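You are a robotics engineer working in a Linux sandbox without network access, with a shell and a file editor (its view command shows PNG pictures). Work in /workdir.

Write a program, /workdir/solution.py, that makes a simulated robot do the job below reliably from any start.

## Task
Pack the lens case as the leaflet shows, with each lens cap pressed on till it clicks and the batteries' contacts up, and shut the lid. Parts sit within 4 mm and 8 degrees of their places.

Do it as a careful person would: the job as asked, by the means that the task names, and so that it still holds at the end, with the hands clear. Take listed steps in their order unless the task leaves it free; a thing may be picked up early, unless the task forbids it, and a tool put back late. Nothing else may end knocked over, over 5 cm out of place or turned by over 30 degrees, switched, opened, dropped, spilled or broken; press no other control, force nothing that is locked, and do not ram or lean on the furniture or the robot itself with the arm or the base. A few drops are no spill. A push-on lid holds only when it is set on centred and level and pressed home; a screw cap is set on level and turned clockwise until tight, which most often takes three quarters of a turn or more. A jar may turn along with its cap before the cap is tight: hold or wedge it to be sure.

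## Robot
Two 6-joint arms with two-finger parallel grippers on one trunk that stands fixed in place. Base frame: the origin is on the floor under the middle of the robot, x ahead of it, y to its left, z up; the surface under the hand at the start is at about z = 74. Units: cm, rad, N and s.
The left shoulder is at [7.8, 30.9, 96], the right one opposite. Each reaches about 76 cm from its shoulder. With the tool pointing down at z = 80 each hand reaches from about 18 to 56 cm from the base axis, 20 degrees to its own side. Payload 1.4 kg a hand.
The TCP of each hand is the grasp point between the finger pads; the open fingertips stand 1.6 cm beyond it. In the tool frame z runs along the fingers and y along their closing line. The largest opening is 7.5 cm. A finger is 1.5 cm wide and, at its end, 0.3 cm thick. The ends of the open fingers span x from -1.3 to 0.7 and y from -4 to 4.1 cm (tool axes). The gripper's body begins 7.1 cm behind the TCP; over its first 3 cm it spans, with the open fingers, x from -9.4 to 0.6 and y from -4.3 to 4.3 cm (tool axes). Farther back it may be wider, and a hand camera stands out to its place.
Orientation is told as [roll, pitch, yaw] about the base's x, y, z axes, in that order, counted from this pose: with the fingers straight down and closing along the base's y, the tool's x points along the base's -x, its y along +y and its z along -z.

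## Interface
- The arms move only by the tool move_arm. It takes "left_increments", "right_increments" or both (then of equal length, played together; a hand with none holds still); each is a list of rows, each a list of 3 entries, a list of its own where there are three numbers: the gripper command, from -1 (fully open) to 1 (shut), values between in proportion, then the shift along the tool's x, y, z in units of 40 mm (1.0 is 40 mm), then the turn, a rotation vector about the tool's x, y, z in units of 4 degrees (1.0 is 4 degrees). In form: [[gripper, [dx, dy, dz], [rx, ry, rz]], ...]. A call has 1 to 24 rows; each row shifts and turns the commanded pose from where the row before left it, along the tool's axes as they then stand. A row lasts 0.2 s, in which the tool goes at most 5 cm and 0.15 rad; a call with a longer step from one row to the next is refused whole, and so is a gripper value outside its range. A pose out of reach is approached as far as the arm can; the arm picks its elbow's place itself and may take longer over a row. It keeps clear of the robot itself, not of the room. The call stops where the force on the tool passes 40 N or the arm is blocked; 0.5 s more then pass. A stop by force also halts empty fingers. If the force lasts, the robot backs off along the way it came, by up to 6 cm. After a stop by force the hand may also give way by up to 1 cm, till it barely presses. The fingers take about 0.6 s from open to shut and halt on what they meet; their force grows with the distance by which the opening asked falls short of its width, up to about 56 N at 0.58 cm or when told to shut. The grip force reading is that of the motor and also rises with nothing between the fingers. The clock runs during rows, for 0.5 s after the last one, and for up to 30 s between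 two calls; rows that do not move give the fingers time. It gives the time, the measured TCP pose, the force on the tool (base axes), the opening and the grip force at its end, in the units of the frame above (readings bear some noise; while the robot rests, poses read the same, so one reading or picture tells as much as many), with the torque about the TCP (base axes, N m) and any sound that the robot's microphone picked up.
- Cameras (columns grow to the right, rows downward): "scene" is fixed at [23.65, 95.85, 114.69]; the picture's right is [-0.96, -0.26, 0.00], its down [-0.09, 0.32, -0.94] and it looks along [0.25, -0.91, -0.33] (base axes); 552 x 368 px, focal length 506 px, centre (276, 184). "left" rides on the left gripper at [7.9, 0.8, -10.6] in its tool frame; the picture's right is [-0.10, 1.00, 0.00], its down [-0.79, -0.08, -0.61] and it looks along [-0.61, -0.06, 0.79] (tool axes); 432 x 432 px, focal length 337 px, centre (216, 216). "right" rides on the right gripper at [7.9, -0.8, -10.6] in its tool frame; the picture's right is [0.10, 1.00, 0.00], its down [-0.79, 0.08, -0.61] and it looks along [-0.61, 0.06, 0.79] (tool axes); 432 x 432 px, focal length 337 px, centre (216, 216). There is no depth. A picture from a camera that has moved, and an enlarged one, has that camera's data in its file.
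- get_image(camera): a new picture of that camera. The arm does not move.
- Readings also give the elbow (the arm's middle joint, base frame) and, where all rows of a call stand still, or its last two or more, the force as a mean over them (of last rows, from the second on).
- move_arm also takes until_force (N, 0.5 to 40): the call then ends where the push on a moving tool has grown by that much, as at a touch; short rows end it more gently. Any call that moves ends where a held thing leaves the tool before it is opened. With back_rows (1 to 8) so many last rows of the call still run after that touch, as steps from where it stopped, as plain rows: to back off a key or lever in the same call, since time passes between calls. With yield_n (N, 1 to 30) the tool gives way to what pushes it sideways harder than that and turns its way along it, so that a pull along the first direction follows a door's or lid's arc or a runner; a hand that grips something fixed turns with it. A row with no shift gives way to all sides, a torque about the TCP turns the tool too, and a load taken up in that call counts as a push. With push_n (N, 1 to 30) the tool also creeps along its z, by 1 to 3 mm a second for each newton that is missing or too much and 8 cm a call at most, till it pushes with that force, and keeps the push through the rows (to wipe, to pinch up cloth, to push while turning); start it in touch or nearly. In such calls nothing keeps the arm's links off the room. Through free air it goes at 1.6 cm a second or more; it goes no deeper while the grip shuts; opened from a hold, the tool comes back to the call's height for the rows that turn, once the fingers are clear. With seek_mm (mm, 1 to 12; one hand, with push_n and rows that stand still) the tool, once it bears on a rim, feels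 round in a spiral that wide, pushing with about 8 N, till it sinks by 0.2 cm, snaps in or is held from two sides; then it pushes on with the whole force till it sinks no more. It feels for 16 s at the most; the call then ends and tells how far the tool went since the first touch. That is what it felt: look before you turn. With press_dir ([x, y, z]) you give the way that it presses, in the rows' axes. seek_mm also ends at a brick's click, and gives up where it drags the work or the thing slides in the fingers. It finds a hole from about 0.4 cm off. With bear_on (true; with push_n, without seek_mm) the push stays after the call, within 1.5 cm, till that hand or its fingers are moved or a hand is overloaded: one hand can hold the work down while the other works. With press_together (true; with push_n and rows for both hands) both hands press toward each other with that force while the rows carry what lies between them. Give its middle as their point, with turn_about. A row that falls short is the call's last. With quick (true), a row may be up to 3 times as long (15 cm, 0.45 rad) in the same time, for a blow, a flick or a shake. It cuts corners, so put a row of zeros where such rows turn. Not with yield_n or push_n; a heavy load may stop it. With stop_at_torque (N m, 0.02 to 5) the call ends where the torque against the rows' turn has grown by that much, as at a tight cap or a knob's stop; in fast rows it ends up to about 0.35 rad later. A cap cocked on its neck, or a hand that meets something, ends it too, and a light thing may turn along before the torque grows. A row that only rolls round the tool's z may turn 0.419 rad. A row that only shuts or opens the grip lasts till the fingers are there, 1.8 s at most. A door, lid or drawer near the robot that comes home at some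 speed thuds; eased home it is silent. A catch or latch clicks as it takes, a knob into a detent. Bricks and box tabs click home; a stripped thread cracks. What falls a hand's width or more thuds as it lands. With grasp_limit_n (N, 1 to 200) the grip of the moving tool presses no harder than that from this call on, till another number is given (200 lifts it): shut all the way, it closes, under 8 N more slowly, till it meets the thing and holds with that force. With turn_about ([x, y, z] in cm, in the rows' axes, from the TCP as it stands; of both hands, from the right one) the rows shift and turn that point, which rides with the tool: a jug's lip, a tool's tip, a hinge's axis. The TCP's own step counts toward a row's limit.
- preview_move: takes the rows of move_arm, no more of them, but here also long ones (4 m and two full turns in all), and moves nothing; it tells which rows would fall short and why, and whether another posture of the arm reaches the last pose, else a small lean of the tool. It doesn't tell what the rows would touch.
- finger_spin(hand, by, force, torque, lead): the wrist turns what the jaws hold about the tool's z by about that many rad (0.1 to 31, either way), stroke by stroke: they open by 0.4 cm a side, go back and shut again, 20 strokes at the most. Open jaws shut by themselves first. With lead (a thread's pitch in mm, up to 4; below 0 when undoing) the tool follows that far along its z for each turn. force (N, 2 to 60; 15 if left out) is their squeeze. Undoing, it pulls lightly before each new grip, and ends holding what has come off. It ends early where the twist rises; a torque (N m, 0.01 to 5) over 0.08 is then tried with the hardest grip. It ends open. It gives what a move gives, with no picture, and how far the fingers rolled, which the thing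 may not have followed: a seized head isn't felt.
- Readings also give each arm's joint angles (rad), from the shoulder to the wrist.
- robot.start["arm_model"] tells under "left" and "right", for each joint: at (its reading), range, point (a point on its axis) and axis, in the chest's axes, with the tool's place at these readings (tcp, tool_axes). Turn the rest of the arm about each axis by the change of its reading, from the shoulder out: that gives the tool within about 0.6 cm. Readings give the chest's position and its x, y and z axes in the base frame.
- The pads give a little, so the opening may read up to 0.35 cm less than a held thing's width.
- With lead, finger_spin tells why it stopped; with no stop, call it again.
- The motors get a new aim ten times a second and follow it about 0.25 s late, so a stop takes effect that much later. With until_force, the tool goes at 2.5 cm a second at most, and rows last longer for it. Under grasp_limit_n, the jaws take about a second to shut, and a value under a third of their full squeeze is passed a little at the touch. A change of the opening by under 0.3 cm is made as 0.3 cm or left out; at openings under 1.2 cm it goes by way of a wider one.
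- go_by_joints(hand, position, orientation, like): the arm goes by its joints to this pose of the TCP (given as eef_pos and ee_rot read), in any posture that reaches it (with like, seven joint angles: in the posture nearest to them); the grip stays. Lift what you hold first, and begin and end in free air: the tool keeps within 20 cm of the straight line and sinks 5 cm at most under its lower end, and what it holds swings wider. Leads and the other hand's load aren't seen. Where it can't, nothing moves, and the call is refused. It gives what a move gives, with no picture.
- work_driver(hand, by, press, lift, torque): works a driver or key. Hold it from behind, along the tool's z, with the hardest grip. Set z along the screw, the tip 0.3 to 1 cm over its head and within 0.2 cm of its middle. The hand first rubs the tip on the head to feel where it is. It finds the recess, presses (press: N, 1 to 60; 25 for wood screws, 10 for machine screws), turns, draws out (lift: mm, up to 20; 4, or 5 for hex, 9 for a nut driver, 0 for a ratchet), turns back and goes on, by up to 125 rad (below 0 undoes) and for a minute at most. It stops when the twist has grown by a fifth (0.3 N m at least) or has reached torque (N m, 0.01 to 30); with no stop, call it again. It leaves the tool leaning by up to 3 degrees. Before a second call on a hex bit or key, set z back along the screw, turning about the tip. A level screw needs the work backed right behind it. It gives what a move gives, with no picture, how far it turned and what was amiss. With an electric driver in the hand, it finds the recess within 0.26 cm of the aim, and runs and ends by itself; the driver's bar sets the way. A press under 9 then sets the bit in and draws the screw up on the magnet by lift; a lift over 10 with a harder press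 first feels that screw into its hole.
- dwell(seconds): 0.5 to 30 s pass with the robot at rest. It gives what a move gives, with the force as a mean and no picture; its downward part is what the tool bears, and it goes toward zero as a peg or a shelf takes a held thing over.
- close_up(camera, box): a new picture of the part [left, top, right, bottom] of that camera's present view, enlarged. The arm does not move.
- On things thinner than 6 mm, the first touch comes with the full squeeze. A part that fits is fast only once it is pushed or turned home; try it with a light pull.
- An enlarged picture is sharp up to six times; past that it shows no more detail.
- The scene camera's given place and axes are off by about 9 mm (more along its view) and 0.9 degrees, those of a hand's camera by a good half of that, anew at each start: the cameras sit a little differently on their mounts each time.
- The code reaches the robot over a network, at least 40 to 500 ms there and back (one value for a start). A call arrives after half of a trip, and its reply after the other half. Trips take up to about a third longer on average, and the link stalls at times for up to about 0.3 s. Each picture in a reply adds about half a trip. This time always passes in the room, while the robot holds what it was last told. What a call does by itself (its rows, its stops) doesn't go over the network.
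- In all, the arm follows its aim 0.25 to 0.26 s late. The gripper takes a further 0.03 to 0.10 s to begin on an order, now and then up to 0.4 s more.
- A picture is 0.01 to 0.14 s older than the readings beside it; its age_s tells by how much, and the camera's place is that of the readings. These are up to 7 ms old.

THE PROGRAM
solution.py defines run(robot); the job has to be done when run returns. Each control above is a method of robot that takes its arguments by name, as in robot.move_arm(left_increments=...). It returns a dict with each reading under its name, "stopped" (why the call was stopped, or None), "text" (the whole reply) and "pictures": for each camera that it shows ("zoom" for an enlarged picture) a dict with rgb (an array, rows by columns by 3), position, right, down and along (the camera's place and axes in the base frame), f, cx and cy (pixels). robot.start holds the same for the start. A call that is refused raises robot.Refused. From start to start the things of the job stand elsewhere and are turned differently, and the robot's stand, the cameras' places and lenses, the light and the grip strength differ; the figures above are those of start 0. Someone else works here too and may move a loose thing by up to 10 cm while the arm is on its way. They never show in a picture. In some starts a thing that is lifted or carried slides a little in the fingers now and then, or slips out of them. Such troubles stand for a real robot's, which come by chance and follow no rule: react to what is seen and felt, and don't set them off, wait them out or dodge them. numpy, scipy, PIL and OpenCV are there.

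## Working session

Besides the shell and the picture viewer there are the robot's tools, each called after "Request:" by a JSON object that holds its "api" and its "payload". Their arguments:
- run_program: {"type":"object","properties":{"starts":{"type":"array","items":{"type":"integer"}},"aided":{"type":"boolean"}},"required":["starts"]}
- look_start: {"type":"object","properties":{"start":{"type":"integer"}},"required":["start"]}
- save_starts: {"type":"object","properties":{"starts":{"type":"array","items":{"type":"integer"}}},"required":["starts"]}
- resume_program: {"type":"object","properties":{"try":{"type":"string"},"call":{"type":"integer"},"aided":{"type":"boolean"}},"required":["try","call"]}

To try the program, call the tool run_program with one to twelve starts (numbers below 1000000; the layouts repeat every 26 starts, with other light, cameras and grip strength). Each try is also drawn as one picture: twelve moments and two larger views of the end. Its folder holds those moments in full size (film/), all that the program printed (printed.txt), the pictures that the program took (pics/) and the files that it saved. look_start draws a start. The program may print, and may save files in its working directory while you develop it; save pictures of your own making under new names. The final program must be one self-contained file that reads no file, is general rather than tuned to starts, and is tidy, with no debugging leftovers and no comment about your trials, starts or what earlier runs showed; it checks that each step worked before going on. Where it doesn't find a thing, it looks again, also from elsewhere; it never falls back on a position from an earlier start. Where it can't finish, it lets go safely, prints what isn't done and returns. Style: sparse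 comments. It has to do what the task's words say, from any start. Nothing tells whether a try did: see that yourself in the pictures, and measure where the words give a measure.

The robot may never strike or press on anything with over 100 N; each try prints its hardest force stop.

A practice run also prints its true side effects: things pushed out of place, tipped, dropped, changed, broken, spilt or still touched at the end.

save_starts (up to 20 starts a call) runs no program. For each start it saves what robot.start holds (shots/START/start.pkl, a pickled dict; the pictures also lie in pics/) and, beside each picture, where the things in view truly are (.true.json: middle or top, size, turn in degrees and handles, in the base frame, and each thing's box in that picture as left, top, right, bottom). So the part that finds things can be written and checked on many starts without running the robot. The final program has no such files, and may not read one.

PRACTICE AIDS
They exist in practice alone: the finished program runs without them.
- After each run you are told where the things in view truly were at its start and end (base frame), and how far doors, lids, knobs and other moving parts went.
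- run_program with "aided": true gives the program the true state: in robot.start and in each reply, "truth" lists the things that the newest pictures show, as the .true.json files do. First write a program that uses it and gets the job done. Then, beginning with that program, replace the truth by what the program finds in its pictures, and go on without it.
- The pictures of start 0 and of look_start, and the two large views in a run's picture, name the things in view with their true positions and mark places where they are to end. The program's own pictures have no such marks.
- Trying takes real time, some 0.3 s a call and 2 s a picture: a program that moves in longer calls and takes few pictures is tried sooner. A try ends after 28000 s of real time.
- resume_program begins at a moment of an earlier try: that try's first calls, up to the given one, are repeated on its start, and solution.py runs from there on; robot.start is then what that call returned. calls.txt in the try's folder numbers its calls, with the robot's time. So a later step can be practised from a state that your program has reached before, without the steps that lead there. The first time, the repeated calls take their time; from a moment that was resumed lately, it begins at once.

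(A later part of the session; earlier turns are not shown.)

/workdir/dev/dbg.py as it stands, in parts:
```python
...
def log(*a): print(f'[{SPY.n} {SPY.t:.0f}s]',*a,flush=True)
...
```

```bash
cd /workdir && cat src/g_look.py src/h_plan.py src/i_hands.py dev/dbg.py dev/x2.py dev/build.py
```

```text
# Finding things.

SWEEP = [(heading, *joints) for headings, joints in (((0.4, 0, -0.4, -0.8), (-0.2, 1.8, 1.48, 0, 0)),
                                                     ((-0.8, -0.4, 0, 0.4), (0.25, 1.25, 1.48, 0, 0)),
                                                     ((0.2, -0.15, -0.5, -0.85), (0.58, 0.92, 1.45, -0.25, 1.57)))
         for heading in headings]
CELLS = np.c_[tuple(grid(np.arange(23, 78, 2.5), np.arange(-55, 56, 2.5), [TABLE + 1.4]))]


class Lookout:
    def __init__(self, robot):
        self.world = World()
        self.arms = [Arm(robot, self.world, side) for side in (-1, 1)]
        self.arms[0].other, self.arms[1].other = self.arms[::-1]

    def use(self, arm):
        if norm((arm.other.q - arm.other.park) * LEVER) > 4:
            arm.other.travel(arm.other.park)

    def view(self, arm, points=None):
        view = arm.look(points)
        view.hide_gripper()
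        return view

    def survey(self):
        world, views, fingers = self.world, [], []
        for arm in self.arms:
            arm.go(shift(z=max(102 - arm.tool[2, 3], 0)) @ arm.tool, 2.5)
        for arm in self.arms:
            self.use(arm)
            own = []
            for q in SWEEP:
                arm.travel(np.array(q) * [arm.side, 1, 1, 1, arm.side, arm.side])
                own.append(arm.look())
            fingers.append(copy.copy(own[0]))
            fingers[-1].log = np.mean([view.log for view in own], 0)
            world.see_fingers(fingers[-1])
            for view in own:
                view.hide_gripper()
            views += own
        if not (world.search_case(views[::2]) or world.search_case(views[1::2])):
            raise Trouble('the case was not found')
        world.calibrate(views, fingers)
        world.search_leaflet(views)
        for arm in self.arms[::-1]:
            self.use(arm)
            for roll in (-1.0, 0.0, 1.0):
                views += self.view_of(arm, apply(world.case, CASE_EDGES.place[::5]), ('case',), 30, roll)
        world.calibrate(views, fingers)
        world.search_leaflet(views)
        self.search([t for t in world.parts if t.kind != 'filter'] + [world.rack], views)

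    def view_of(self, arm, points, skip, distance, roll=None):
        """Moves to where the points show well and takes a picture: a list of one view, or of none."""
        q, middle = arm.postures(6000), points.mean(0)
        q = q[arm.sees(q, middle[None], [])[:, 0]]
        ray = (arm.tool_at(q) @ arm.mount)[:, :3, 3] - middle
        shown = arm.sees(q, points, self.world.solids(skip)).mean(1)
        cost = 12 * (1 - shown) + np.abs(norm(ray) - distance) / 5 + np.abs(np.arccos(unit(ray)[:, 2]) - 0.45) * 4
        cost += norm((q - arm.q) * LEVER) / 40 if roll is None else 2 * np.abs(q[:, 5] - roll) + np.abs(q[:, 4])
        return [self.view(arm)] if arm.go_to_best(q, np.where(shown > 0.25, cost, np.inf)) else []

    def cover(self, view):
        eye = view.pose[:3, 3]
        shown = np.isfinite(view.colours(shift(), CELLS)[:, 0]) & self.world.in_sight(eye, CELLS, margin=1.0)
        return shown * np.clip((55 - norm(CELLS - eye)) / 25, 0, 0.8)

    def search(self, things, views=(), near=None):
        """Looks from ever new places, at what has been seen least, until the things are found and confirmed."""
        world, fits, views = self.world, [], list(views)
        wanted = np.ones(len(CELLS)) if near is None else 0.03 + (norm(CELLS[:, :2] - near[:2]) < 12)
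        wanted = wanted * np.clip((76 - np.minimum(*[norm(CELLS[:, :2] - [6, y]) for y in (30, -30)])) / 8, 0, 1)
        for _ in range(25):
            for view in views:
                fits += world.sightings(view, [t for t in things if t.pose is None])
                wanted *= 1 - self.cover(view)
            for thing, votes in world.assign(fits, things):
                place = thing.pose[:2, 3]
                if votes < 0.9 and not self.confirm(thing):
                    thing.pose, fits = None, [f for f in fits if f.thing.name != thing.name
                                              or norm(f.world[:2, 3] - place) > 1.5]
            if all(t.pose is not None for t in things):
                return True
            wanted *= np.min([s.distance(CELLS) for s in world.solids()], 0) > 1
            views = self.view_most(wanted)
        return False

    def view_most(self, wanted):
        big, options = [s for s in self.world.solids() if isinstance(s.owner, str)], []
        cells = np.argsort(-wanted)[:250]
        for arm in self.arms:
            if arm.held is None:
                q = arm.postures(3000)
                q = q[(arm.gaps(q, arm.obstacles()) > [3, 8.5]).all(1)]
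                reach = norm(CELLS[cells] - (arm.tool_at(q) @ arm.mount)[:, None, :3, 3])
                gain = (arm.sees(q, CELLS[cells], big) * np.clip((55 - reach) / 25, 0, 0.8)) @ wanted[cells]
                options.append((gain.max() * (1.3 if norm(arm.q - arm.park) > 0.2 else 1), arm, q, gain))
        _, arm, q, gain = max(options, key=lambda option: option[0])
        self.use(arm)
        return [self.view(arm)] if arm.go_to_best(q, -gain) else []

    def confirm(self, thing):
        arms = sorted(self.arms, key=lambda arm: -arm.side * thing.pose[1, 3])
        for arm in (arms[0], arms[0] if abs(thing.pose[1, 3]) > 20 else arms[1]):
            self.use(arm)
            if self.view_of(arm, thing.solid().corners(), (thing,), 24) and self.inspect(arm, thing):
                return True
        return False

    def inspect(self, arm, thing, within=1.2):
        """Refines a standing thing's pose from an enlarged picture; False if it isn't there."""
        world = self.world
        seen = world.rack if thing.kind == 'filter' else thing
        fit = world.refit(self.view(arm, seen.solid().corners(within)), seen, seen.pose, within)
        if fit is None or fit.merit < 0.35:
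            return False
        world.move(seen, level(fit.world, fit.world[2, 3]))
        return True


# Choosing grips. A grip is the tool's pose in the part's frame; grips are tabled by yaw and by tilt of the hand.

TILTS = np.radians(np.arange(-16, 57, 8))
BITE = {'lens': 1.05, 'cap': 1.05, 'filter': 1.2, 'battery': 1.4}
SQUEEZE = {'lens': 35, 'cap': 25, 'filter': 20, 'battery': 30}


def grips(part):
    yaws = np.arange(0, 2 * np.pi - 0.01, np.pi / 2 if part.period else np.pi / 10)
    pad = part.size[2] - BITE[part.kind] + 0.5 * np.cos(TILTS) + 0.65 * np.abs(np.sin(TILTS))
    return turn(2, yaws)[:, None] @ shift(z=pad) @ turn(1, -TILTS) @ DOWN @ shift(z=-1.1)


def breadth(part, grip):
    if part.period:
        return np.abs(grip[..., :2, 1]) @ part.size[:2]
    return part.size[0] - 0.5 * (part.kind == 'lens') + 0 * grip[..., 0, 0]


def hover(tool, height):
    """The tool drawn back, halfway between straight up and along its fingers."""
    way = EZ - tool[..., :3, 2]
    return shift(*np.moveaxis(way / way[..., 2:] * np.asarray(height)[..., None], -1, 0)) @ tool


def hover_height(tool):
    return np.maximum(TABLE + 8.6 - tool[..., 2, 3], 3.5)


def strain(arm, stations, solids, width):
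    """How awkward it is to work through each column of tool poses; infinite where it can't be done."""
    q = arm.joints(np.array(stations))
    room, cost = slack(q).min(0), np.full(q.shape[1:-1], np.inf)
    for opening in np.unique(np.round(width, 1)):
        rows = (room > 0.02) & (np.round(width, 1) == opening)
        if rows.any():
            gap, height = np.moveaxis(arm.gaps(q[:, rows], solids, opening).min(0), -1, 0)
            cost[rows] = np.where((gap > 0.3) & (height > 0.2), 0.5 / np.clip(gap, 0.3, 2), np.inf)
    tilt = np.arccos(np.clip(-stations[0][..., 2, 2], -1, 1))
    return cost + 0.06 / (np.abs(room) + 0.04) + (tilt / 0.6) ** 2 + 0.4 * q[0, ..., 4] ** 2 + 0.12 * q[0, ..., 5] ** 2


def pick_strain(arm, part, pose, solids):
    tool = pose @ grips(part)
    stations = [tool, shift(z=2.5) @ tool] + [hover(tool, k * hover_height(tool)) for k in (0.5, 1)]
    return strain(arm, stations, solids, np.minimum(breadth(part, grips(part)) + 1.7, 7.5))


def place_strain(arm, part, pose, solids):
    tool = pose @ grips(part)
    rise = 3.0 if part.kind == 'cap' else DEPTH + 3.5
    return strain(arm, [shift(z=k * rise) @ tool for k in (0, 0.5, 1)], solids, breadth(part, grips(part)) + 1.0)


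def best_pair(part, picks, places):
    """The cheapest grip and the turn of the part in its place: (cost, grip, angle)."""
    count = len(picks)
    total = picks[:, None] + places[None]
    if part.period:
        total[(np.arange(count)[:, None] + np.arange(count)) % 2 == 1] = np.inf
    pick, place, tilt = np.unravel_index(total.argmin(), total.shape)
    return total.min(), grips(part)[pick, tilt], (place - pick) * 2 * np.pi / count


# Taking things and putting them in.

class Hands(Lookout):
    def seat(self, part):
        """Where the part is to end, in the case's frame."""
        if part.kind == 'battery':
            return shift(POCKETS[[p for p in self.world.parts if p.kind == 'battery'].index(part)], POCKET_Y, -DEPTH)
        if part.kind == 'filter':
            return shift(FILTERS[part.colour], SLOT_Y, -DEPTH)
        _, height, x = LENSES[part.colour]
        return shift(x, WELL_Y, (height - NOSE) * (part.kind == 'cap') - DEPTH)

    def pick(self, arm, part, grip):
        self.use(arm)
        across = breadth(part, grip)
        arm.set_width(min(across + 1.7, 7.5), grasp_limit_n=SQUEEZE[part.kind])
        tool = part.pose @ grip
        arm.travel(arm.joints(hover(tool, hover_height(tool))))
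        if not self.inspect(arm, part):
            raise Trouble(f'the {part.name} is not where it was')
        tool = part.pose @ grip
        arm.go(hover(tool, BITE[part.kind] + 0.5))
        arm.settle(hover(tool, BITE[part.kind] + 0.5), 0.25, 0.4)
        arm.go(tool, 0.6)
        arm.settle(tool, 0.12, 0.1)
        arm.set_width(0, 6)
        log('gripped', arm.width, across)
        arm.held, arm.hold = part, inv(arm.tool) @ part.pose
        arm.go(shift(z=2.5) @ arm.tool, 0.5)
        self.check_hold(arm)

    def check_hold(self, arm, view=None):
        part = arm.held
        view = view or self.view(arm, part.solid(arm.tool @ arm.hold).corners(0.6))
        R = np.kron(np.eye(2), arm.hold[:3, :3])
        spread = R.T @ doubt(0.2, 0.15, 0.2, 0.02, 0.04, 0.03) @ R
        fit = Fit(view, part.model, inv(arm.mount) @ arm.hold, (0.4, 0.25, 0.12, 0.06), spread)
        new = arm.mount @ fit.pose
        snap(view, [(fit.model, fit.pose, fit.index)], f'hold s{fit.support:.2f} n{fit.count}')
        log('hold', part.name, f's{fit.support:.2f} n{fit.count}', 'change', new[:3, 3] - arm.hold[:3, 3], to_twist(new @ inv(arm.hold))[3:] / DEG,
            'centre', (new @ shift(z=part.size[2] - 0.5))[:3, 3], 'lean', round(lean_of(arm.tool @ new) / DEG, 1))
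        arm.hold, part.pose = new, arm.tool @ new

    def tool_for(self, arm, pose, turned):
        """The tool's pose that puts the held part at pose; a round part may be turned to suit the hand."""
        tool = pose @ inv(arm.hold)
        error = wrap(yaw_of(turned @ turn(2, np.pi / 2)) - yaw_of(tool @ turn(2, np.pi / 2)))
        return pose @ turn(2, error - wrap(error, arm.held.period) if arm.held.period else error) @ inv(arm.hold)

    def sight(self, arm, part):
        """The place of the held part, as the hand's camera has it from here."""
        world = self.world
        part.pose = arm.tool @ arm.hold
        view = self.view(arm).without([part.solid()])
        case = world.see_case(view)
        if case is not None: snap(view, [(view.last.model, view.last.pose, view.last.index)], f'case s{view.last.support:.2f}')
        log('case', None if case is None else to_twist(inv(world.case) @ case) * [1, 1, 1, 57, 57, 57])
        case = world.case if case is None else case
        if part.kind != 'cap':
            self.check_hold(arm)
            return case @ self.seat(part)
        lens = world.part('lens', part.colour)
        lens.pose = case @ self.seat(lens)
        view = self.view(arm, np.vstack([part.solid().corners(0.4), shift(z=DEPTH)[:3, 3] + lens.solid().corners(0.3)[:20]]))
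        self.check_hold(arm, view)
        view = view.without([part.solid()])
        model = world.unhidden(view, lens.model, lens.pose, (lens, part))
        fit = Fit(view, model, inv(view.pose) @ lens.pose, (0.35, 0.2, 0.1, 0.06), doubt(0.15, 0.15, 0.04, 0.003, 0.003, 0.001))
        snap(view, [(fit.model, fit.pose, fit.index)], f'lens s{fit.support:.2f}')
        log('lens', f's{fit.support:.2f} n{fit.count}', (inv(lens.pose) @ fit.world)[:3, 3], 'cap', (inv(fit.world @ shift(z=lens.size[2] - NOSE)) @ part.pose)[:3, 3])
        return fit.world @ shift(z=lens.size[2] - NOSE)

    def insert(self, arm, part, planned):
        world = self.world
        depth = NOSE if part.kind == 'cap' else DEPTH
        goal = world.case @ self.seat(part)
        target = lambda up: shift(z=up) @ self.tool_for(arm, goal, planned)
        where = lambda: (inv(goal) @ arm.tool @ arm.hold)[:3, 3]
        arm.travel(arm.joints(target(3.0 if part.kind == 'cap' else DEPTH + 3.5)))
        goal = self.sight(arm, part)
        arm.go(target(depth + 0.7))
        arm.settle(target(depth + 0.7), 0.15, 0.25)
        goal = self.sight(arm, part)
        n = SPY.n
        arm.go(target(depth + 0.3), 0.3)
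        arm.settle(target(depth + 0.3), 0.05 if part.kind == 'cap' else 0.08)
        log('settled', SPY.n - n, where())
        self.report(arm, part)
        for up in (depth - 0.9, -0.3) + ((-1.5, -2.5, -3.5, -4.5) if part.kind == 'cap' else (-0.9,)):
            done = not arm.line(target(up), 0.25)
            log('down', round(up, 1), where(), arm.force, arm.width)
            if done or 'click' in arm.text or where()[2] > depth - 0.3:
                break
        arm.line(target(where()[2]), 0.5)
        log('back', where(), arm.force)
        if part.kind == 'cap': self.sight(arm, part)
        self.report(arm, part)
        arm.set_width(arm.width + 1.0, 2)
        arm.held, part.pose, part.packed = None, world.case @ self.seat(part), True
        arm.go(shift(z=4) @ arm.tool)
        self.report(arm, part)

    def report(self, arm, part):
        view = arm.look()
        P = min([inv(true_case() @ self.seat(part)) @ P for P in true_poses(part)], key=lambda P: norm(P[:3, 3]))
        log('TRUE', part.name, P[:3, 3], 'yaw', round(wrap(yaw_of(P), np.pi) / DEG), [t['tilt'] for t in SPY.truth[tname(part)]], (inv(true_case()) @ (true_poses(part)[0] - true_poses(self.world.part('lens', part.colour))[0]))[:3, 3] if part.kind == 'cap' else '')

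    def direct(self, part):
        world, options = self.world, []
        solids = world.solids((part, world.part('lens', part.colour) if part.kind == 'cap' else None)) + STAND
        for arm in self.arms:
            goal = world.case @ self.seat(part)
            cost, grip, angle = best_pair(part, pick_strain(arm, part, part.pose, solids), place_strain(arm, part, goal, solids))
            options.append((cost, arm, grip, goal @ turn(2, angle) @ grip))
        return min(options, key=lambda option: option[0])
# ---- development appendix ----
import time as _time, pickle as _pickle, traceback as _tb, os as _os
np.set_printoptions(precision=2,suppress=True,linewidth=200)
class Spy:
    def __init__(s,r): s.r=r;s.start=r.start;s.Refused=r.Refused;s.n=0;s.t=0;s.truth={};s.last=r.start;s.note(r.start)
    def note(s,x):
        s.now=x.get('truth') or getattr(s,'now',[])
        new={}
        for t in x.get('truth') or []: new.setdefault(t['name'],[]).append(t)
        for n,l in new.items():
            s.truth[n]=l+[o for o in s.truth.get(n,[]) if n=='camera battery' and len(l)<2 and norm(np.subtract(o['centre'],l[0]['centre']))>3][:1]
    def __getattr__(s,name):
        def f(**k):
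            x=getattr(s.r,name)(**k);s.n+=1;s.t=x.get('t',s.t);s.note(x)
            if 't' in x: s.last=x
            for l in x['text'].splitlines():
                if any(w in l.lower() for w in('sound','heard','click','thud','left the','slip')): log('TEXT',l[:200])
            if x.get('stopped'): log('STOP',x['stopped'][:130])
            if x.get('pictures'): s.pic=list(x['pictures'].values())[0]
            return x
        return f
SPY=None;JOB=None
def log(*a): print(f'[{SPY.n} {SPY.t:.0f}s]',*a,flush=True)
def tname(t): return {'lens':f'{t.colour}-ringed lens','cap':f'{t.colour} lens cap','battery':'camera battery','rack':'filter rack','filter':f'{t.colour} filter'}[t.kind]
def true_case():
    c=SPY.truth['lens case'][0];return flat(*c['centre'][:2],c['yaw']*DEG,FOAM)@shift(y=1.3)
def true_poses(t): return [flat(*x['centre'][:2],x['yaw']*DEG,x['foot_top_z'][0]) for x in SPY.truth.get(tname(t),[])]
def true_err(t):
    if t.pose is None: return 'none'
    if not true_poses(t) or 'lens case' not in SPY.truth: return '?'
    G=JOB.world.case@inv(true_case());return round(float(min(norm((G@P)[:2,3]-t.pose[:2,3]) for P in true_poses(t))),2)
_vi=View.__init__
def _v(s,p,a): _vi(s,p,a);s.rgb=np.asarray(p['rgb']);s.n=SPY.n
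View.__init__=_v
def snap(v,items,tag):
    im=np.ascontiguousarray((255*(v.rgb/255.)**.7).astype(np.uint8));im[np.isnan(v.log[...,0])&(np.indices(im.shape[:2]).sum(0)%12==0)]=0
    for m,T,idx in items:
        for pts,col in((m.place[m.facing(inv(T)[:3,3])],(255,0,255)),(m.place[idx] if len(idx) else m.place[:0],(0,255,255))):
            uv=v.pixels(apply(T,pts))
            for p in uv[np.isfinite(uv[:,0])]:
                if abs(p).max()<3000: cv2.circle(im,(int((p[0]-.5)*16),int((p[1]-.5)*16)),14,col,-1,16,4)
    cv2.putText(im,f'{v.n} {tag}',(4,424),0,0.5,(255,255,0),1,16);_os.makedirs('dbg',exist_ok=True);cv2.imwrite(f'dbg/{v.n:04d}_{tag.split()[0]}.jpg',im[...,::-1])
_fi=Fit.__init__
def _f(s,view,model,*a,**k): _fi(s,view,model,*a,**k);s.model=model;view.last=s
Fit.__init__=_f
def traced(cls,name,after):
    old=getattr(cls,name)
    def new(s,*a,**k):
        r=old(s,*a,**k);after(s,r,*a,**k);return r
    setattr(cls,name,new)
def _refit(s,r,view,thing,pose,within):
    f=getattr(view,'last',None);tag=f'refit {thing.name} '+(f'm{r.merit:.2f} s{r.support:.2f} moved {r.world[:3,3]-pose[:3,3]}' if r else 'NONE')
    snap(view,[(f.model,f.pose,f.index)] if f else [],tag);log(tag)
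traced(World,'refit',_refit)
def save_state(j,fn=None):
    w=j.world;_pickle.dump(dict(x=w.calibration.x,P=w.calibration.P,leaflet=w.leaflet,lid=w.lid,things=[(t.pose,t.packed) for t in w.parts+[w.rack]],truth=SPY.truth,n=SPY.n,
        lens={a.name:a.lens for a in j.arms},grip=[a.grip for a in j.arms]),open(fn or f'state{SPY.n}.pkl','wb'));log('saved state')
def load_state(cls,robot,fn):
    global SPY,JOB
    S=_pickle.load(open(fn,'rb'));SPY=Spy(robot);SPY.start=dict(robot.start,pictures=S['lens']);SPY.n=S['n'];SPY.truth=S['truth'];JOB=j=cls(SPY);w=j.world
    w.calibration.x,w.calibration.P,w.leaflet,w.lid,w.case_known=S['x'],S['P'],S['leaflet'],S['lid'],True
    for t,(p,k) in zip(w.parts+[w.rack],S['things']): t.pose,t.packed=p,k
    for a,g in zip(j.arms,S['grip']): a.grip=g
    return j
def run(robot):
    j=load_state(Hands,robot,'/workdir/runs/014_start22/state92.pkl')
    try:
        for k in (0,1,2,4,5,6,8,9,12):
            p=j.world.parts[k];cost,arm,grip,planned=j.direct(p);log('PLAN',p.name,round(cost,2),arm.name,np.degrees(np.arccos(-grip[2,2])).round(),breadth(p,grip))
            if cost<99:
                j.pick(arm,p,grip);j.insert(arm,p,planned);save_state(j)
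    except Exception: _tb.print_exc()
import sys,glob
s=''.join(open(f).read() for f in sorted(glob.glob('/workdir/src/[a-z]_*.py')))
for f in sys.argv[1:]: s+='\n\n'+open(f).read()
open('/workdir/solution.py','w').write(s);print(len(s.splitlines()),'lines')
```

```bash
cd /workdir && ls runs | tail -8 && cat runs/017_start22/printed.txt | cut -c1-220 | tail -60 && ls runs/017_start22 runs/017_start22/dbg && cat dev/sh.py
```

```text
012_start23
013_start0
013_start23
014_start22
015_start12
015_start22
016_start22
017_start22
[149 252s] case [ 0.08  0.01  0.09  0.03 -0.24 -0.01]
[150 252s] hold yellow lens s0.75 n64 change [ 0.02  0.02 -0.08] [-0.1  -0.19  0.02] centre [0.18 0.04 0.95] lean 0.1
[154 257s] settled 4 [-0.02  0.07  3.34]
[155 257s] TRUE yellow lens [0.32 0.   3.  ] yaw 51 [1] 
[156 259s] down 2.1 [0.17 0.12 2.79] [ 0.7 -0.4 -0.3] 4.41
[157 260s] back [ 0.09 -0.02  2.93] [ 0.6 -1.4 -1.2]
[158 260s] TRUE yellow lens [ 0.32 -0.1   2.6 ] yaw 51 [1] 
[161 264s] TRUE yellow lens [0.12 0.   0.  ] yaw 46 [0] 
[161 264s] saved state
[161 264s] PLAN green lens 1.32 left 16.0 4.2
[164 271s] refit green lens m0.76 s0.80 moved [ 0.29 -0.02 -0.01]
[168 278s] gripped 3.99 4.2
[170 280s] hold green lens s0.87 n78 change [-0.14  0.06  0.09] [ 0.15 -1.91 -0.09] centre [0.09 0.03 1.17] lean 0.8
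[173 289s] case [ 0.1   0.03  0.09  0.09 -0.18 -0.09]
[174 289s] hold green lens s0.80 n71 change [ 0.07 -0.   -0.05] [ 0.03  0.52 -0.01] centre [0.11 0.03 1.13] lean 1.2
[177 292s] case [ 0.08  0.16  0.11  0.2  -0.29  0.16]
[178 292s] hold green lens s0.80 n71 change [ 0.07  0.01 -0.05] [-0.04  0.52  0.  ] centre [0.13 0.03 1.09] lean 0.5
[186 301s] settled 8 [0.1  0.04 3.41]
[187 301s] TRUE green lens [0.32 0.1  3.2 ] yaw 50 [0] 
[188 303s] down 2.1 [ 0.03 -0.1   2.38] [ 1.4 -0.9 -1.2] 3.99
[189 306s] down -0.3 [-0.03 -0.08  0.21] [-0.6  0.5 -0.9] 3.99
[190 308s] down -0.9 [-0.02 -0.02  0.12] [ 2.1 -1.5  2.3] 3.99
[191 309s] back [-0.01 -0.03  0.17] [-0.2 -1.3 -0.6]
[192 309s] TRUE green lens [0.22 0.   0.  ] yaw 50 [0] 
[195 313s] TRUE green lens [0.22 0.   0.  ] yaw 50 [0] 
[195 313s] saved state
[195 313s] PLAN red cap 2.03 left 24.0 5.5
[198 317s] refit red cap m1.00 s1.00 moved [-0.17 -0.26  0.11]
[206 330s] gripped 5.4 5.5
[208 332s] hold red cap s1.00 n49 change [ 0.01 -0.02  0.04] [-0.2  -0.48  0.2 ] centre [0.31 0.03 1.69] lean 0.3
[210 337s] case [-0.12  0.24  0.02  0.21  0.02  0.24]
[211 337s] hold red cap s0.84 n41 change [ 0.05  0.01 -0.11] [ 0.3  -0.62 -0.29] centre [0.37 0.04 1.57] lean 1.7
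[211 337s] lens s0.85 n35 [0.13 0.03 0.04] cap [ 0.34 -0.83  3.59]
[214 340s] case [-0.08  0.19  0.04  0.19  0.01  0.15]
[215 340s] hold red cap s0.98 n48 change [-0.01 -0.02  0.04] [ 0.36  0.16 -0.34] centre [0.35 0.03 1.61] lean 0.7
[215 340s] lens s1.00 n33 [0.12 0.03 0.04] cap [-0.03  0.13  1.85]
[218 344s] settled 3 [-0.01  0.    1.43]
[219 344s] TRUE red cap [0.02 0.2  1.2 ] yaw -2 [1] [-0.2  0.1  4.8]
[220 347s] down 0.3 [0.19 0.15 0.86] [-0.7  0.1  2.9] 5.4
[221 348s] down -0.3 [0.2  0.21 0.61] [-1.4  0.3  2.3] 5.4
[222 350s] down -1.5 [0.17 0.26 0.48] [-2.8  1.5 11.2] 5.4
[223 352s] down -2.5 [0.15 0.36 0.39] [-4.5  2.1 15.3] 5.4
[224 354s] down -3.5 [0.11 0.52 0.12] [-5.4  2.1 16.9] 5.4
[225 356s] down -4.5 [ 0.06  0.76 -0.2 ] [-7.7  2.8 22.1] 5.4
[226 358s] back [0.07 0.68 0.12] [-1.6  0.6  0.7]
[227 358s] case [ 0.01  0.12  0.01  0.15 -0.06  0.09]
[228 358s] hold red cap s0.21 n10 change [ 0.08 -0.12  0.04] [ 0.43  0.88 -0.39] centre [ 0.42 -0.08  1.66] lean 1.2
[228 358s] lens s1.00 n23 [0.06 0.08 0.02] cap [0.13 0.59 0.11]
[229 358s] TRUE red cap [ 0.22  0.5  -0.1 ] yaw -5 [16] [0.1 0.3 3.5]
[232 363s] TRUE red cap [ 0.22  0.5  -0.1 ] yaw -5 [16] [0.1 0.3 3.5]
[232 363s] saved state
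[232 363s] PLAN yellow cap 1.9 right 0.0 5.1
[236 373s] refit yellow cap NONE
Traceback (most recent call last):
  File "solution.py", line 1432, in run
    j.pick(arm,p,grip);j.insert(arm,p,planned);save_state(j)
    ~~~~~~^^^^^^^^^^^^
  File "solution.py", line 1262, in pick
    raise Trouble(f'the {part.name} is not where it was')
<run_path>.Trouble: the yellow cap is not where it was
runs/017_start22:
calls.txt
dbg
film
film.png
pics
printed.txt
solution.py
state131.pkl
state161.pkl
state195.pkl
state232.pkl

runs/017_start22/dbg:
0095_refit.jpg
0103_hold.jpg
0105_case.jpg
0106_hold.jpg
0108_case.jpg
0109_hold.jpg
0135_refit.jpg
0141_hold.jpg
0144_case.jpg
0145_hold.jpg
0149_case.jpg
0150_hold.jpg
0164_refit.jpg
0170_hold.jpg
0173_case.jpg
0174_hold.jpg
0177_case.jpg
0178_hold.jpg
0198_refit.jpg
0208_hold.jpg
0210_case.jpg
0211_hold.jpg
0211_lens.jpg
0214_case.jpg
0215_hold.jpg
0215_lens.jpg
0227_case.jpg
0228_hold.jpg
0228_lens.jpg
0236_refit.jpg
import sys,glob,cv2,numpy as np
d=sys.argv[1];a,b=int(sys.argv[2]),int(sys.argv[3]);pat=sys.argv[4] if len(sys.argv)>4 else ''
F=[f for f in sorted(glob.glob(f'/workdir/runs/{d}/dbg/*{pat}*.jpg')) if a<=int(f.split('/')[-1][:4])<=b][:12]
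I=[cv2.imread(f) for f in F];c=min(4,len(I));I+=[I[0]*0]*(-len(I)%c)
cv2.imwrite('/workdir/view/a.png',np.vstack([np.hstack(I[i:i+c]) for i in range(0,len(I),c)]))
```

View /workdir/start0/pics/000_scene.png

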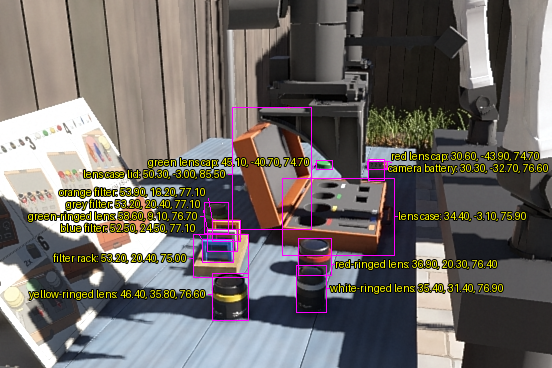

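```bash
cd /workdir && python dev/sh.py 017_start22 198 236
```

```text
(no output)
```

View /workdir/view/a.png

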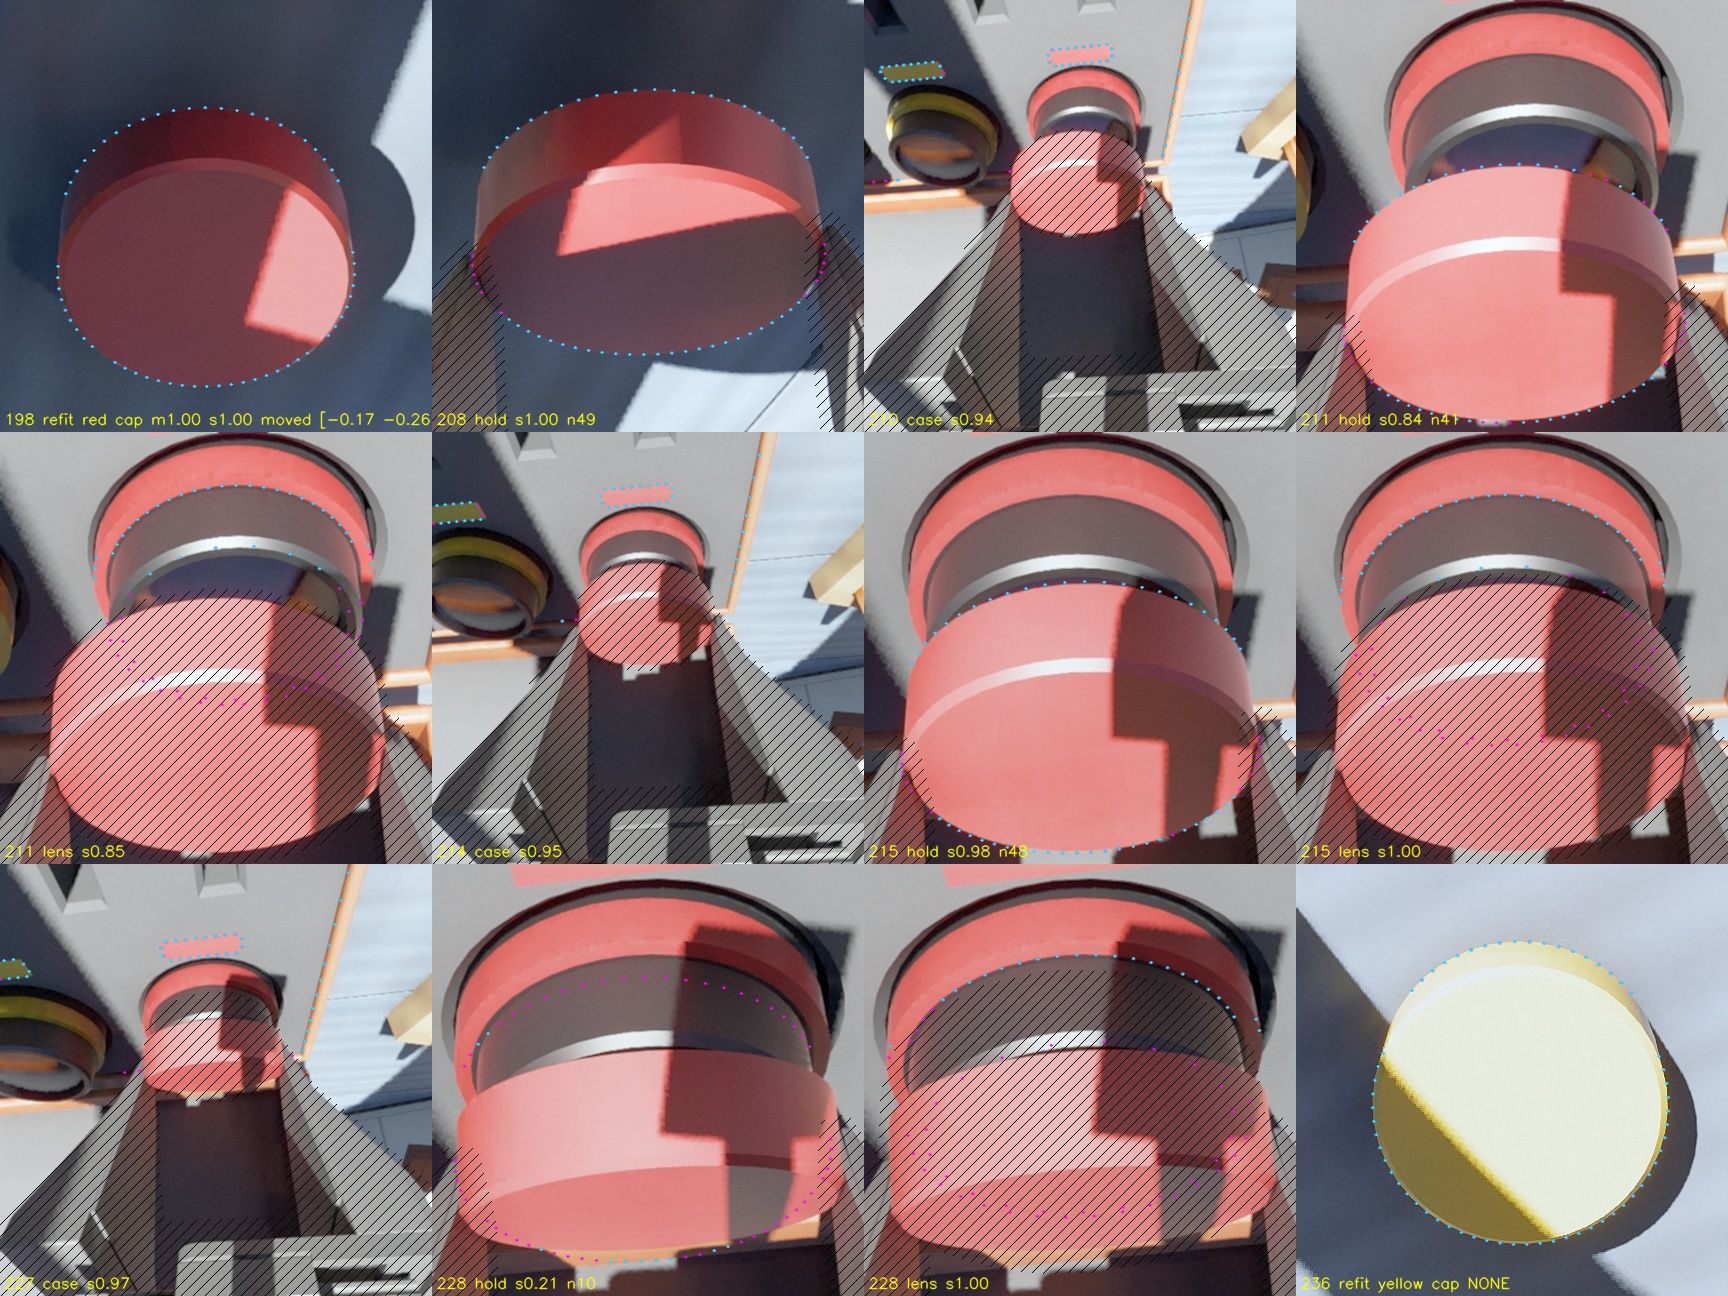

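```bash
cd /workdir && sed -n '195,210p' runs/017_start22/calls.txt | cut -c1-330; cat dev/lib.py | head -60
```

```text
195 313.2 s get_image
196 314.5 s move_arm
197 317.4 s move_arm
198 317.7 s close_up
199 320.0 s move_arm
200 321.5 s move_arm
201 322.5 s move_arm
202 323.4 s move_arm
203 324.4 s move_arm
204 325.3 s move_arm
205 326.4 s move_arm
206 329.5 s move_arm
207 331.9 s move_arm
208 332.2 s close_up
209 337.2 s move_arm
210 337.5 s get_image
import sys,glob,pickle,json,time
sys.path.insert(0,'/workdir/dev')
import numpy as np
from common import sheet,camR,load,loadpic
for _f in sorted(glob.glob('/workdir/src/[a-y]_*.py')): exec(compile(open(_f).read(),_f,'exec'))
np.set_printoptions(precision=3,suppress=True,linewidth=170)
SIDE={'left':1,'right':-1}
def rq(h,a):
    s=SIDE[h];return np.array([-s*a[0],a[1],a[3],a[4],-s*(a[5]-np.pi/2),-s*a[6]])
class FakeArm:
    def __init__(s,h): s.side=SIDE[h];s.name=h;s.dq=np.zeros(6);s.mount=camera_mount(s.side);s.q=np.zeros(6);s.width=7.5
    def tool_at(s,q): return fk(s.side,q+s.dq)
    def view(s,l):
        s.q=rq(s.name,l['read'][s.name+'_joint angles']);s.width=l['read'][s.name+'_gripper_width'];v=View(l['pic'],s);v.rgb=l['pic']['rgb'];return v
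def draw(v,items,k=1,g=0.7):
    im=(255*(v.rgb/255.)**g).astype(np.uint8);im=cv2.resize(im,None,fx=k,fy=k,interpolation=cv2.INTER_CUBIC)
    for m,T,col in items:
        uv=v.pixels(apply(T,m.place[m.facing(inv(T)[:3,3])]))
        for p in uv[np.isfinite(uv[:,0])]:
            if abs(p).max()<3000: cv2.circle(im,(int((p[0]*k-.5)*16),int((p[1]*k-.5)*16)),14,col,-1,16,4)
    return im
def survey_log(s):
    f=glob.glob(f'/workdir/runs/009_start{s}/log.pkl')+glob.glob(f'/workdir/runs/011_start{s}/log.pkl')
    return pickle.load(open(f[0],'rb')) if f else None
def truth_db():
    import os
    if os.path.exists('/workdir/dev/truth.json'): return {int(k):v for k,v in json.load(open('/workdir/dev/truth.json')).items()}
    D={}
    for s in range(26):
        th={}
        for t in load(s)[1]+[t for l in survey_log(s) or [] for t in l['truth']]: th[(t['name'],round(t['centre'][0]),round(t['centre'][1]))]=t
        D[s]=list(th.values())
    json.dump(D,open('/workdir/dev/truth.json','w'));return D
import copy
class CalArm(FakeArm):
    def __init__(s,h,cal): s.side=SIDE[h];s.name=h;s.cal=cal
    def tool_at(s,q): return s.cal.tool(s.side,q)
    @property
    def mount(s): return s.cal.mount(s.side)
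def true_case(th):
    c=[t for t in th if t['name']=='lens case'][0];return flat(*c['centre'][:2],c['yaw']*DEG,FOAM)@shift(y=1.3)
def surveyed(s,verbose=False):
    A=survey_log(s);w=World();V=[];w.F=[]
    for h in('right','left'):
        a=CalArm(h,w.calibration);L=[a.view(l) for l in A if l['cam']==h];m=copy.copy(L[0]);m.log=np.mean([x.log for x in L],0)
        if not w.see_fingers(m): print('no fingers',h)
        for v in L: v.hide_gripper()
        V+=L;w.F.append(m)
    return w,V
def tname(t): return {'lens':f'{t.colour}-ringed lens','cap':f'{t.colour} lens cap','battery':'camera battery','rack':'filter rack','filter':f'{t.colour} filter'}[t.kind]
def calibrated(s):
    w,V=surveyed(s);w.calibration.x,w.calibration.P,_=pickle.load(open(f'/tmp/cal{s}.pkl','rb'));w.case_known=True
    th=truth_db()[s];G=w.case@inv(true_case(th));T={}
    for t in th: T.setdefault(t['name'],[]).append(G@flat(*t['centre'][:2],t.get('yaw',0)*DEG))
    return w,V,T
```

```bash
cd /workdir && ls runs/017_start22/pics | tail -4 && python -c "
import cv2,numpy as np,glob
f=sorted(glob.glob('runs/017_start22/pics/*.png'))[-1];im=cv2.imread(f)[...,::-1].astype(float)
for (u,v) in((250,200),(230,110),(120,270),(330,260),(215,320)):
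    c=im[v-3:v+3,u-3:u+3].mean((0,1));l=np.log((c+12)/(330-c));print(f,c.round(),(-np.diff(l)).round(2))
"; cat dev/hue.py; cat dev/common.py
```

```text
266_left.json
266_left.png
270_zoom.json
270_zoom.png
runs/017_start22/pics/270_zoom.png [222. 229. 211.] [-0.11  0.25]
runs/017_start22/pics/270_zoom.png [221. 230. 223.] [-0.13  0.1 ]
runs/017_start22/pics/270_zoom.png [97. 78. 34.] [0.27 0.83]
runs/017_start22/pics/270_zoom.png [221. 229. 210.] [-0.11  0.25]
runs/017_start22/pics/270_zoom.png [222. 225. 195.] [-0.04  0.39]
from lib import *
for s in map(int,sys.argv[1:]):
    if survey_log(s) is None: continue
    w,V,T=calibrated(s);R=[]
    for r in pickle.load(open(f'/tmp/sight{s}.pkl','rb')):
        th=[p for p in w.parts+[w.rack] if p.name==r[2]][0];v=V[r[1]];m=th.model
        ok=m.facing(inv(inv(v.pose)@r[9])[:3,3])&(m.step[:,0]+m.step[:,1]>-1)
        if not ok.any(): continue
        c=v.colours(r[9],(m.place-(0.13 if th.kind=='lens' else 0.4)*m.out)[ok]);c=np.nanmedian(c,0)
        R.append(r+(c,))
    pickle.dump(R,open(f'/tmp/hue{s}.pkl','wb'))
import json,pickle,glob,os
import numpy as np, cv2
def load(s):
    d=pickle.load(open(f'/workdir/shots/{s}/start.pkl','rb'))
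    th={}
    for c in ['scene','left','right']:
        for t in json.load(open(f'/workdir/shots/{s}/pics/000_{c}.true.json'))['things']:
            th[(t['name'],tuple(t['centre']))]=t
    return d,list(th.values())
def sheet(ims,cols,fn,labels=None):
    h=max(i.shape[0] for i in ims); w=max(i.shape[1] for i in ims)
    rows=(len(ims)+cols-1)//cols
    S=np.zeros((rows*h,cols*w,3),np.uint8)
    for k,i in enumerate(ims):
        i=np.ascontiguousarray(i).copy()
        if labels: cv2.putText(i,str(labels[k]),(4,18),0,0.6,(255,0,255),2)
        S[k//cols*h:k//cols*h+i.shape[0],k%cols*w:k%cols*w+i.shape[1]]=i
    cv2.imwrite(fn,S[...,::-1])
def camR(p):
    R=np.array([p['right'],p['down'],p['along']],float).T
    u,_,v=np.linalg.svd(R); return u@v
def proj(p,X,R=None,t=None):
    R=camR(p) if R is None else R; t=np.array(p['position']) if t is None else t
    c=(np.asarray(X)-t)@R
    return c[...,:2]/c[...,2:]*p['f']+[p['cx'],p['cy']]
def loadpic(fn):
    p=json.load(open(fn.replace('.png','.json'))); p['rgb']=cv2.imread(fn)[...,::-1].copy(); return p
def rect(p,c,yaw,z,ext=(18,13),s=20,R=None,t=None):
    u,v=np.meshgrid(np.arange(-ext[0]*s,ext[0]*s)/s,-np.arange(-ext[1]*s,ext[1]*s)/s)
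    X=np.stack([c[0]+u*np.cos(yaw)-v*np.sin(yaw),c[1]+u*np.sin(yaw)+v*np.cos(yaw),u*0+z],-1)
    m=(proj(p,X,R,t)-0.5).astype(np.float32)
    return cv2.remap(p['rgb'],m[...,0],m[...,1],cv2.INTER_CUBIC)
```

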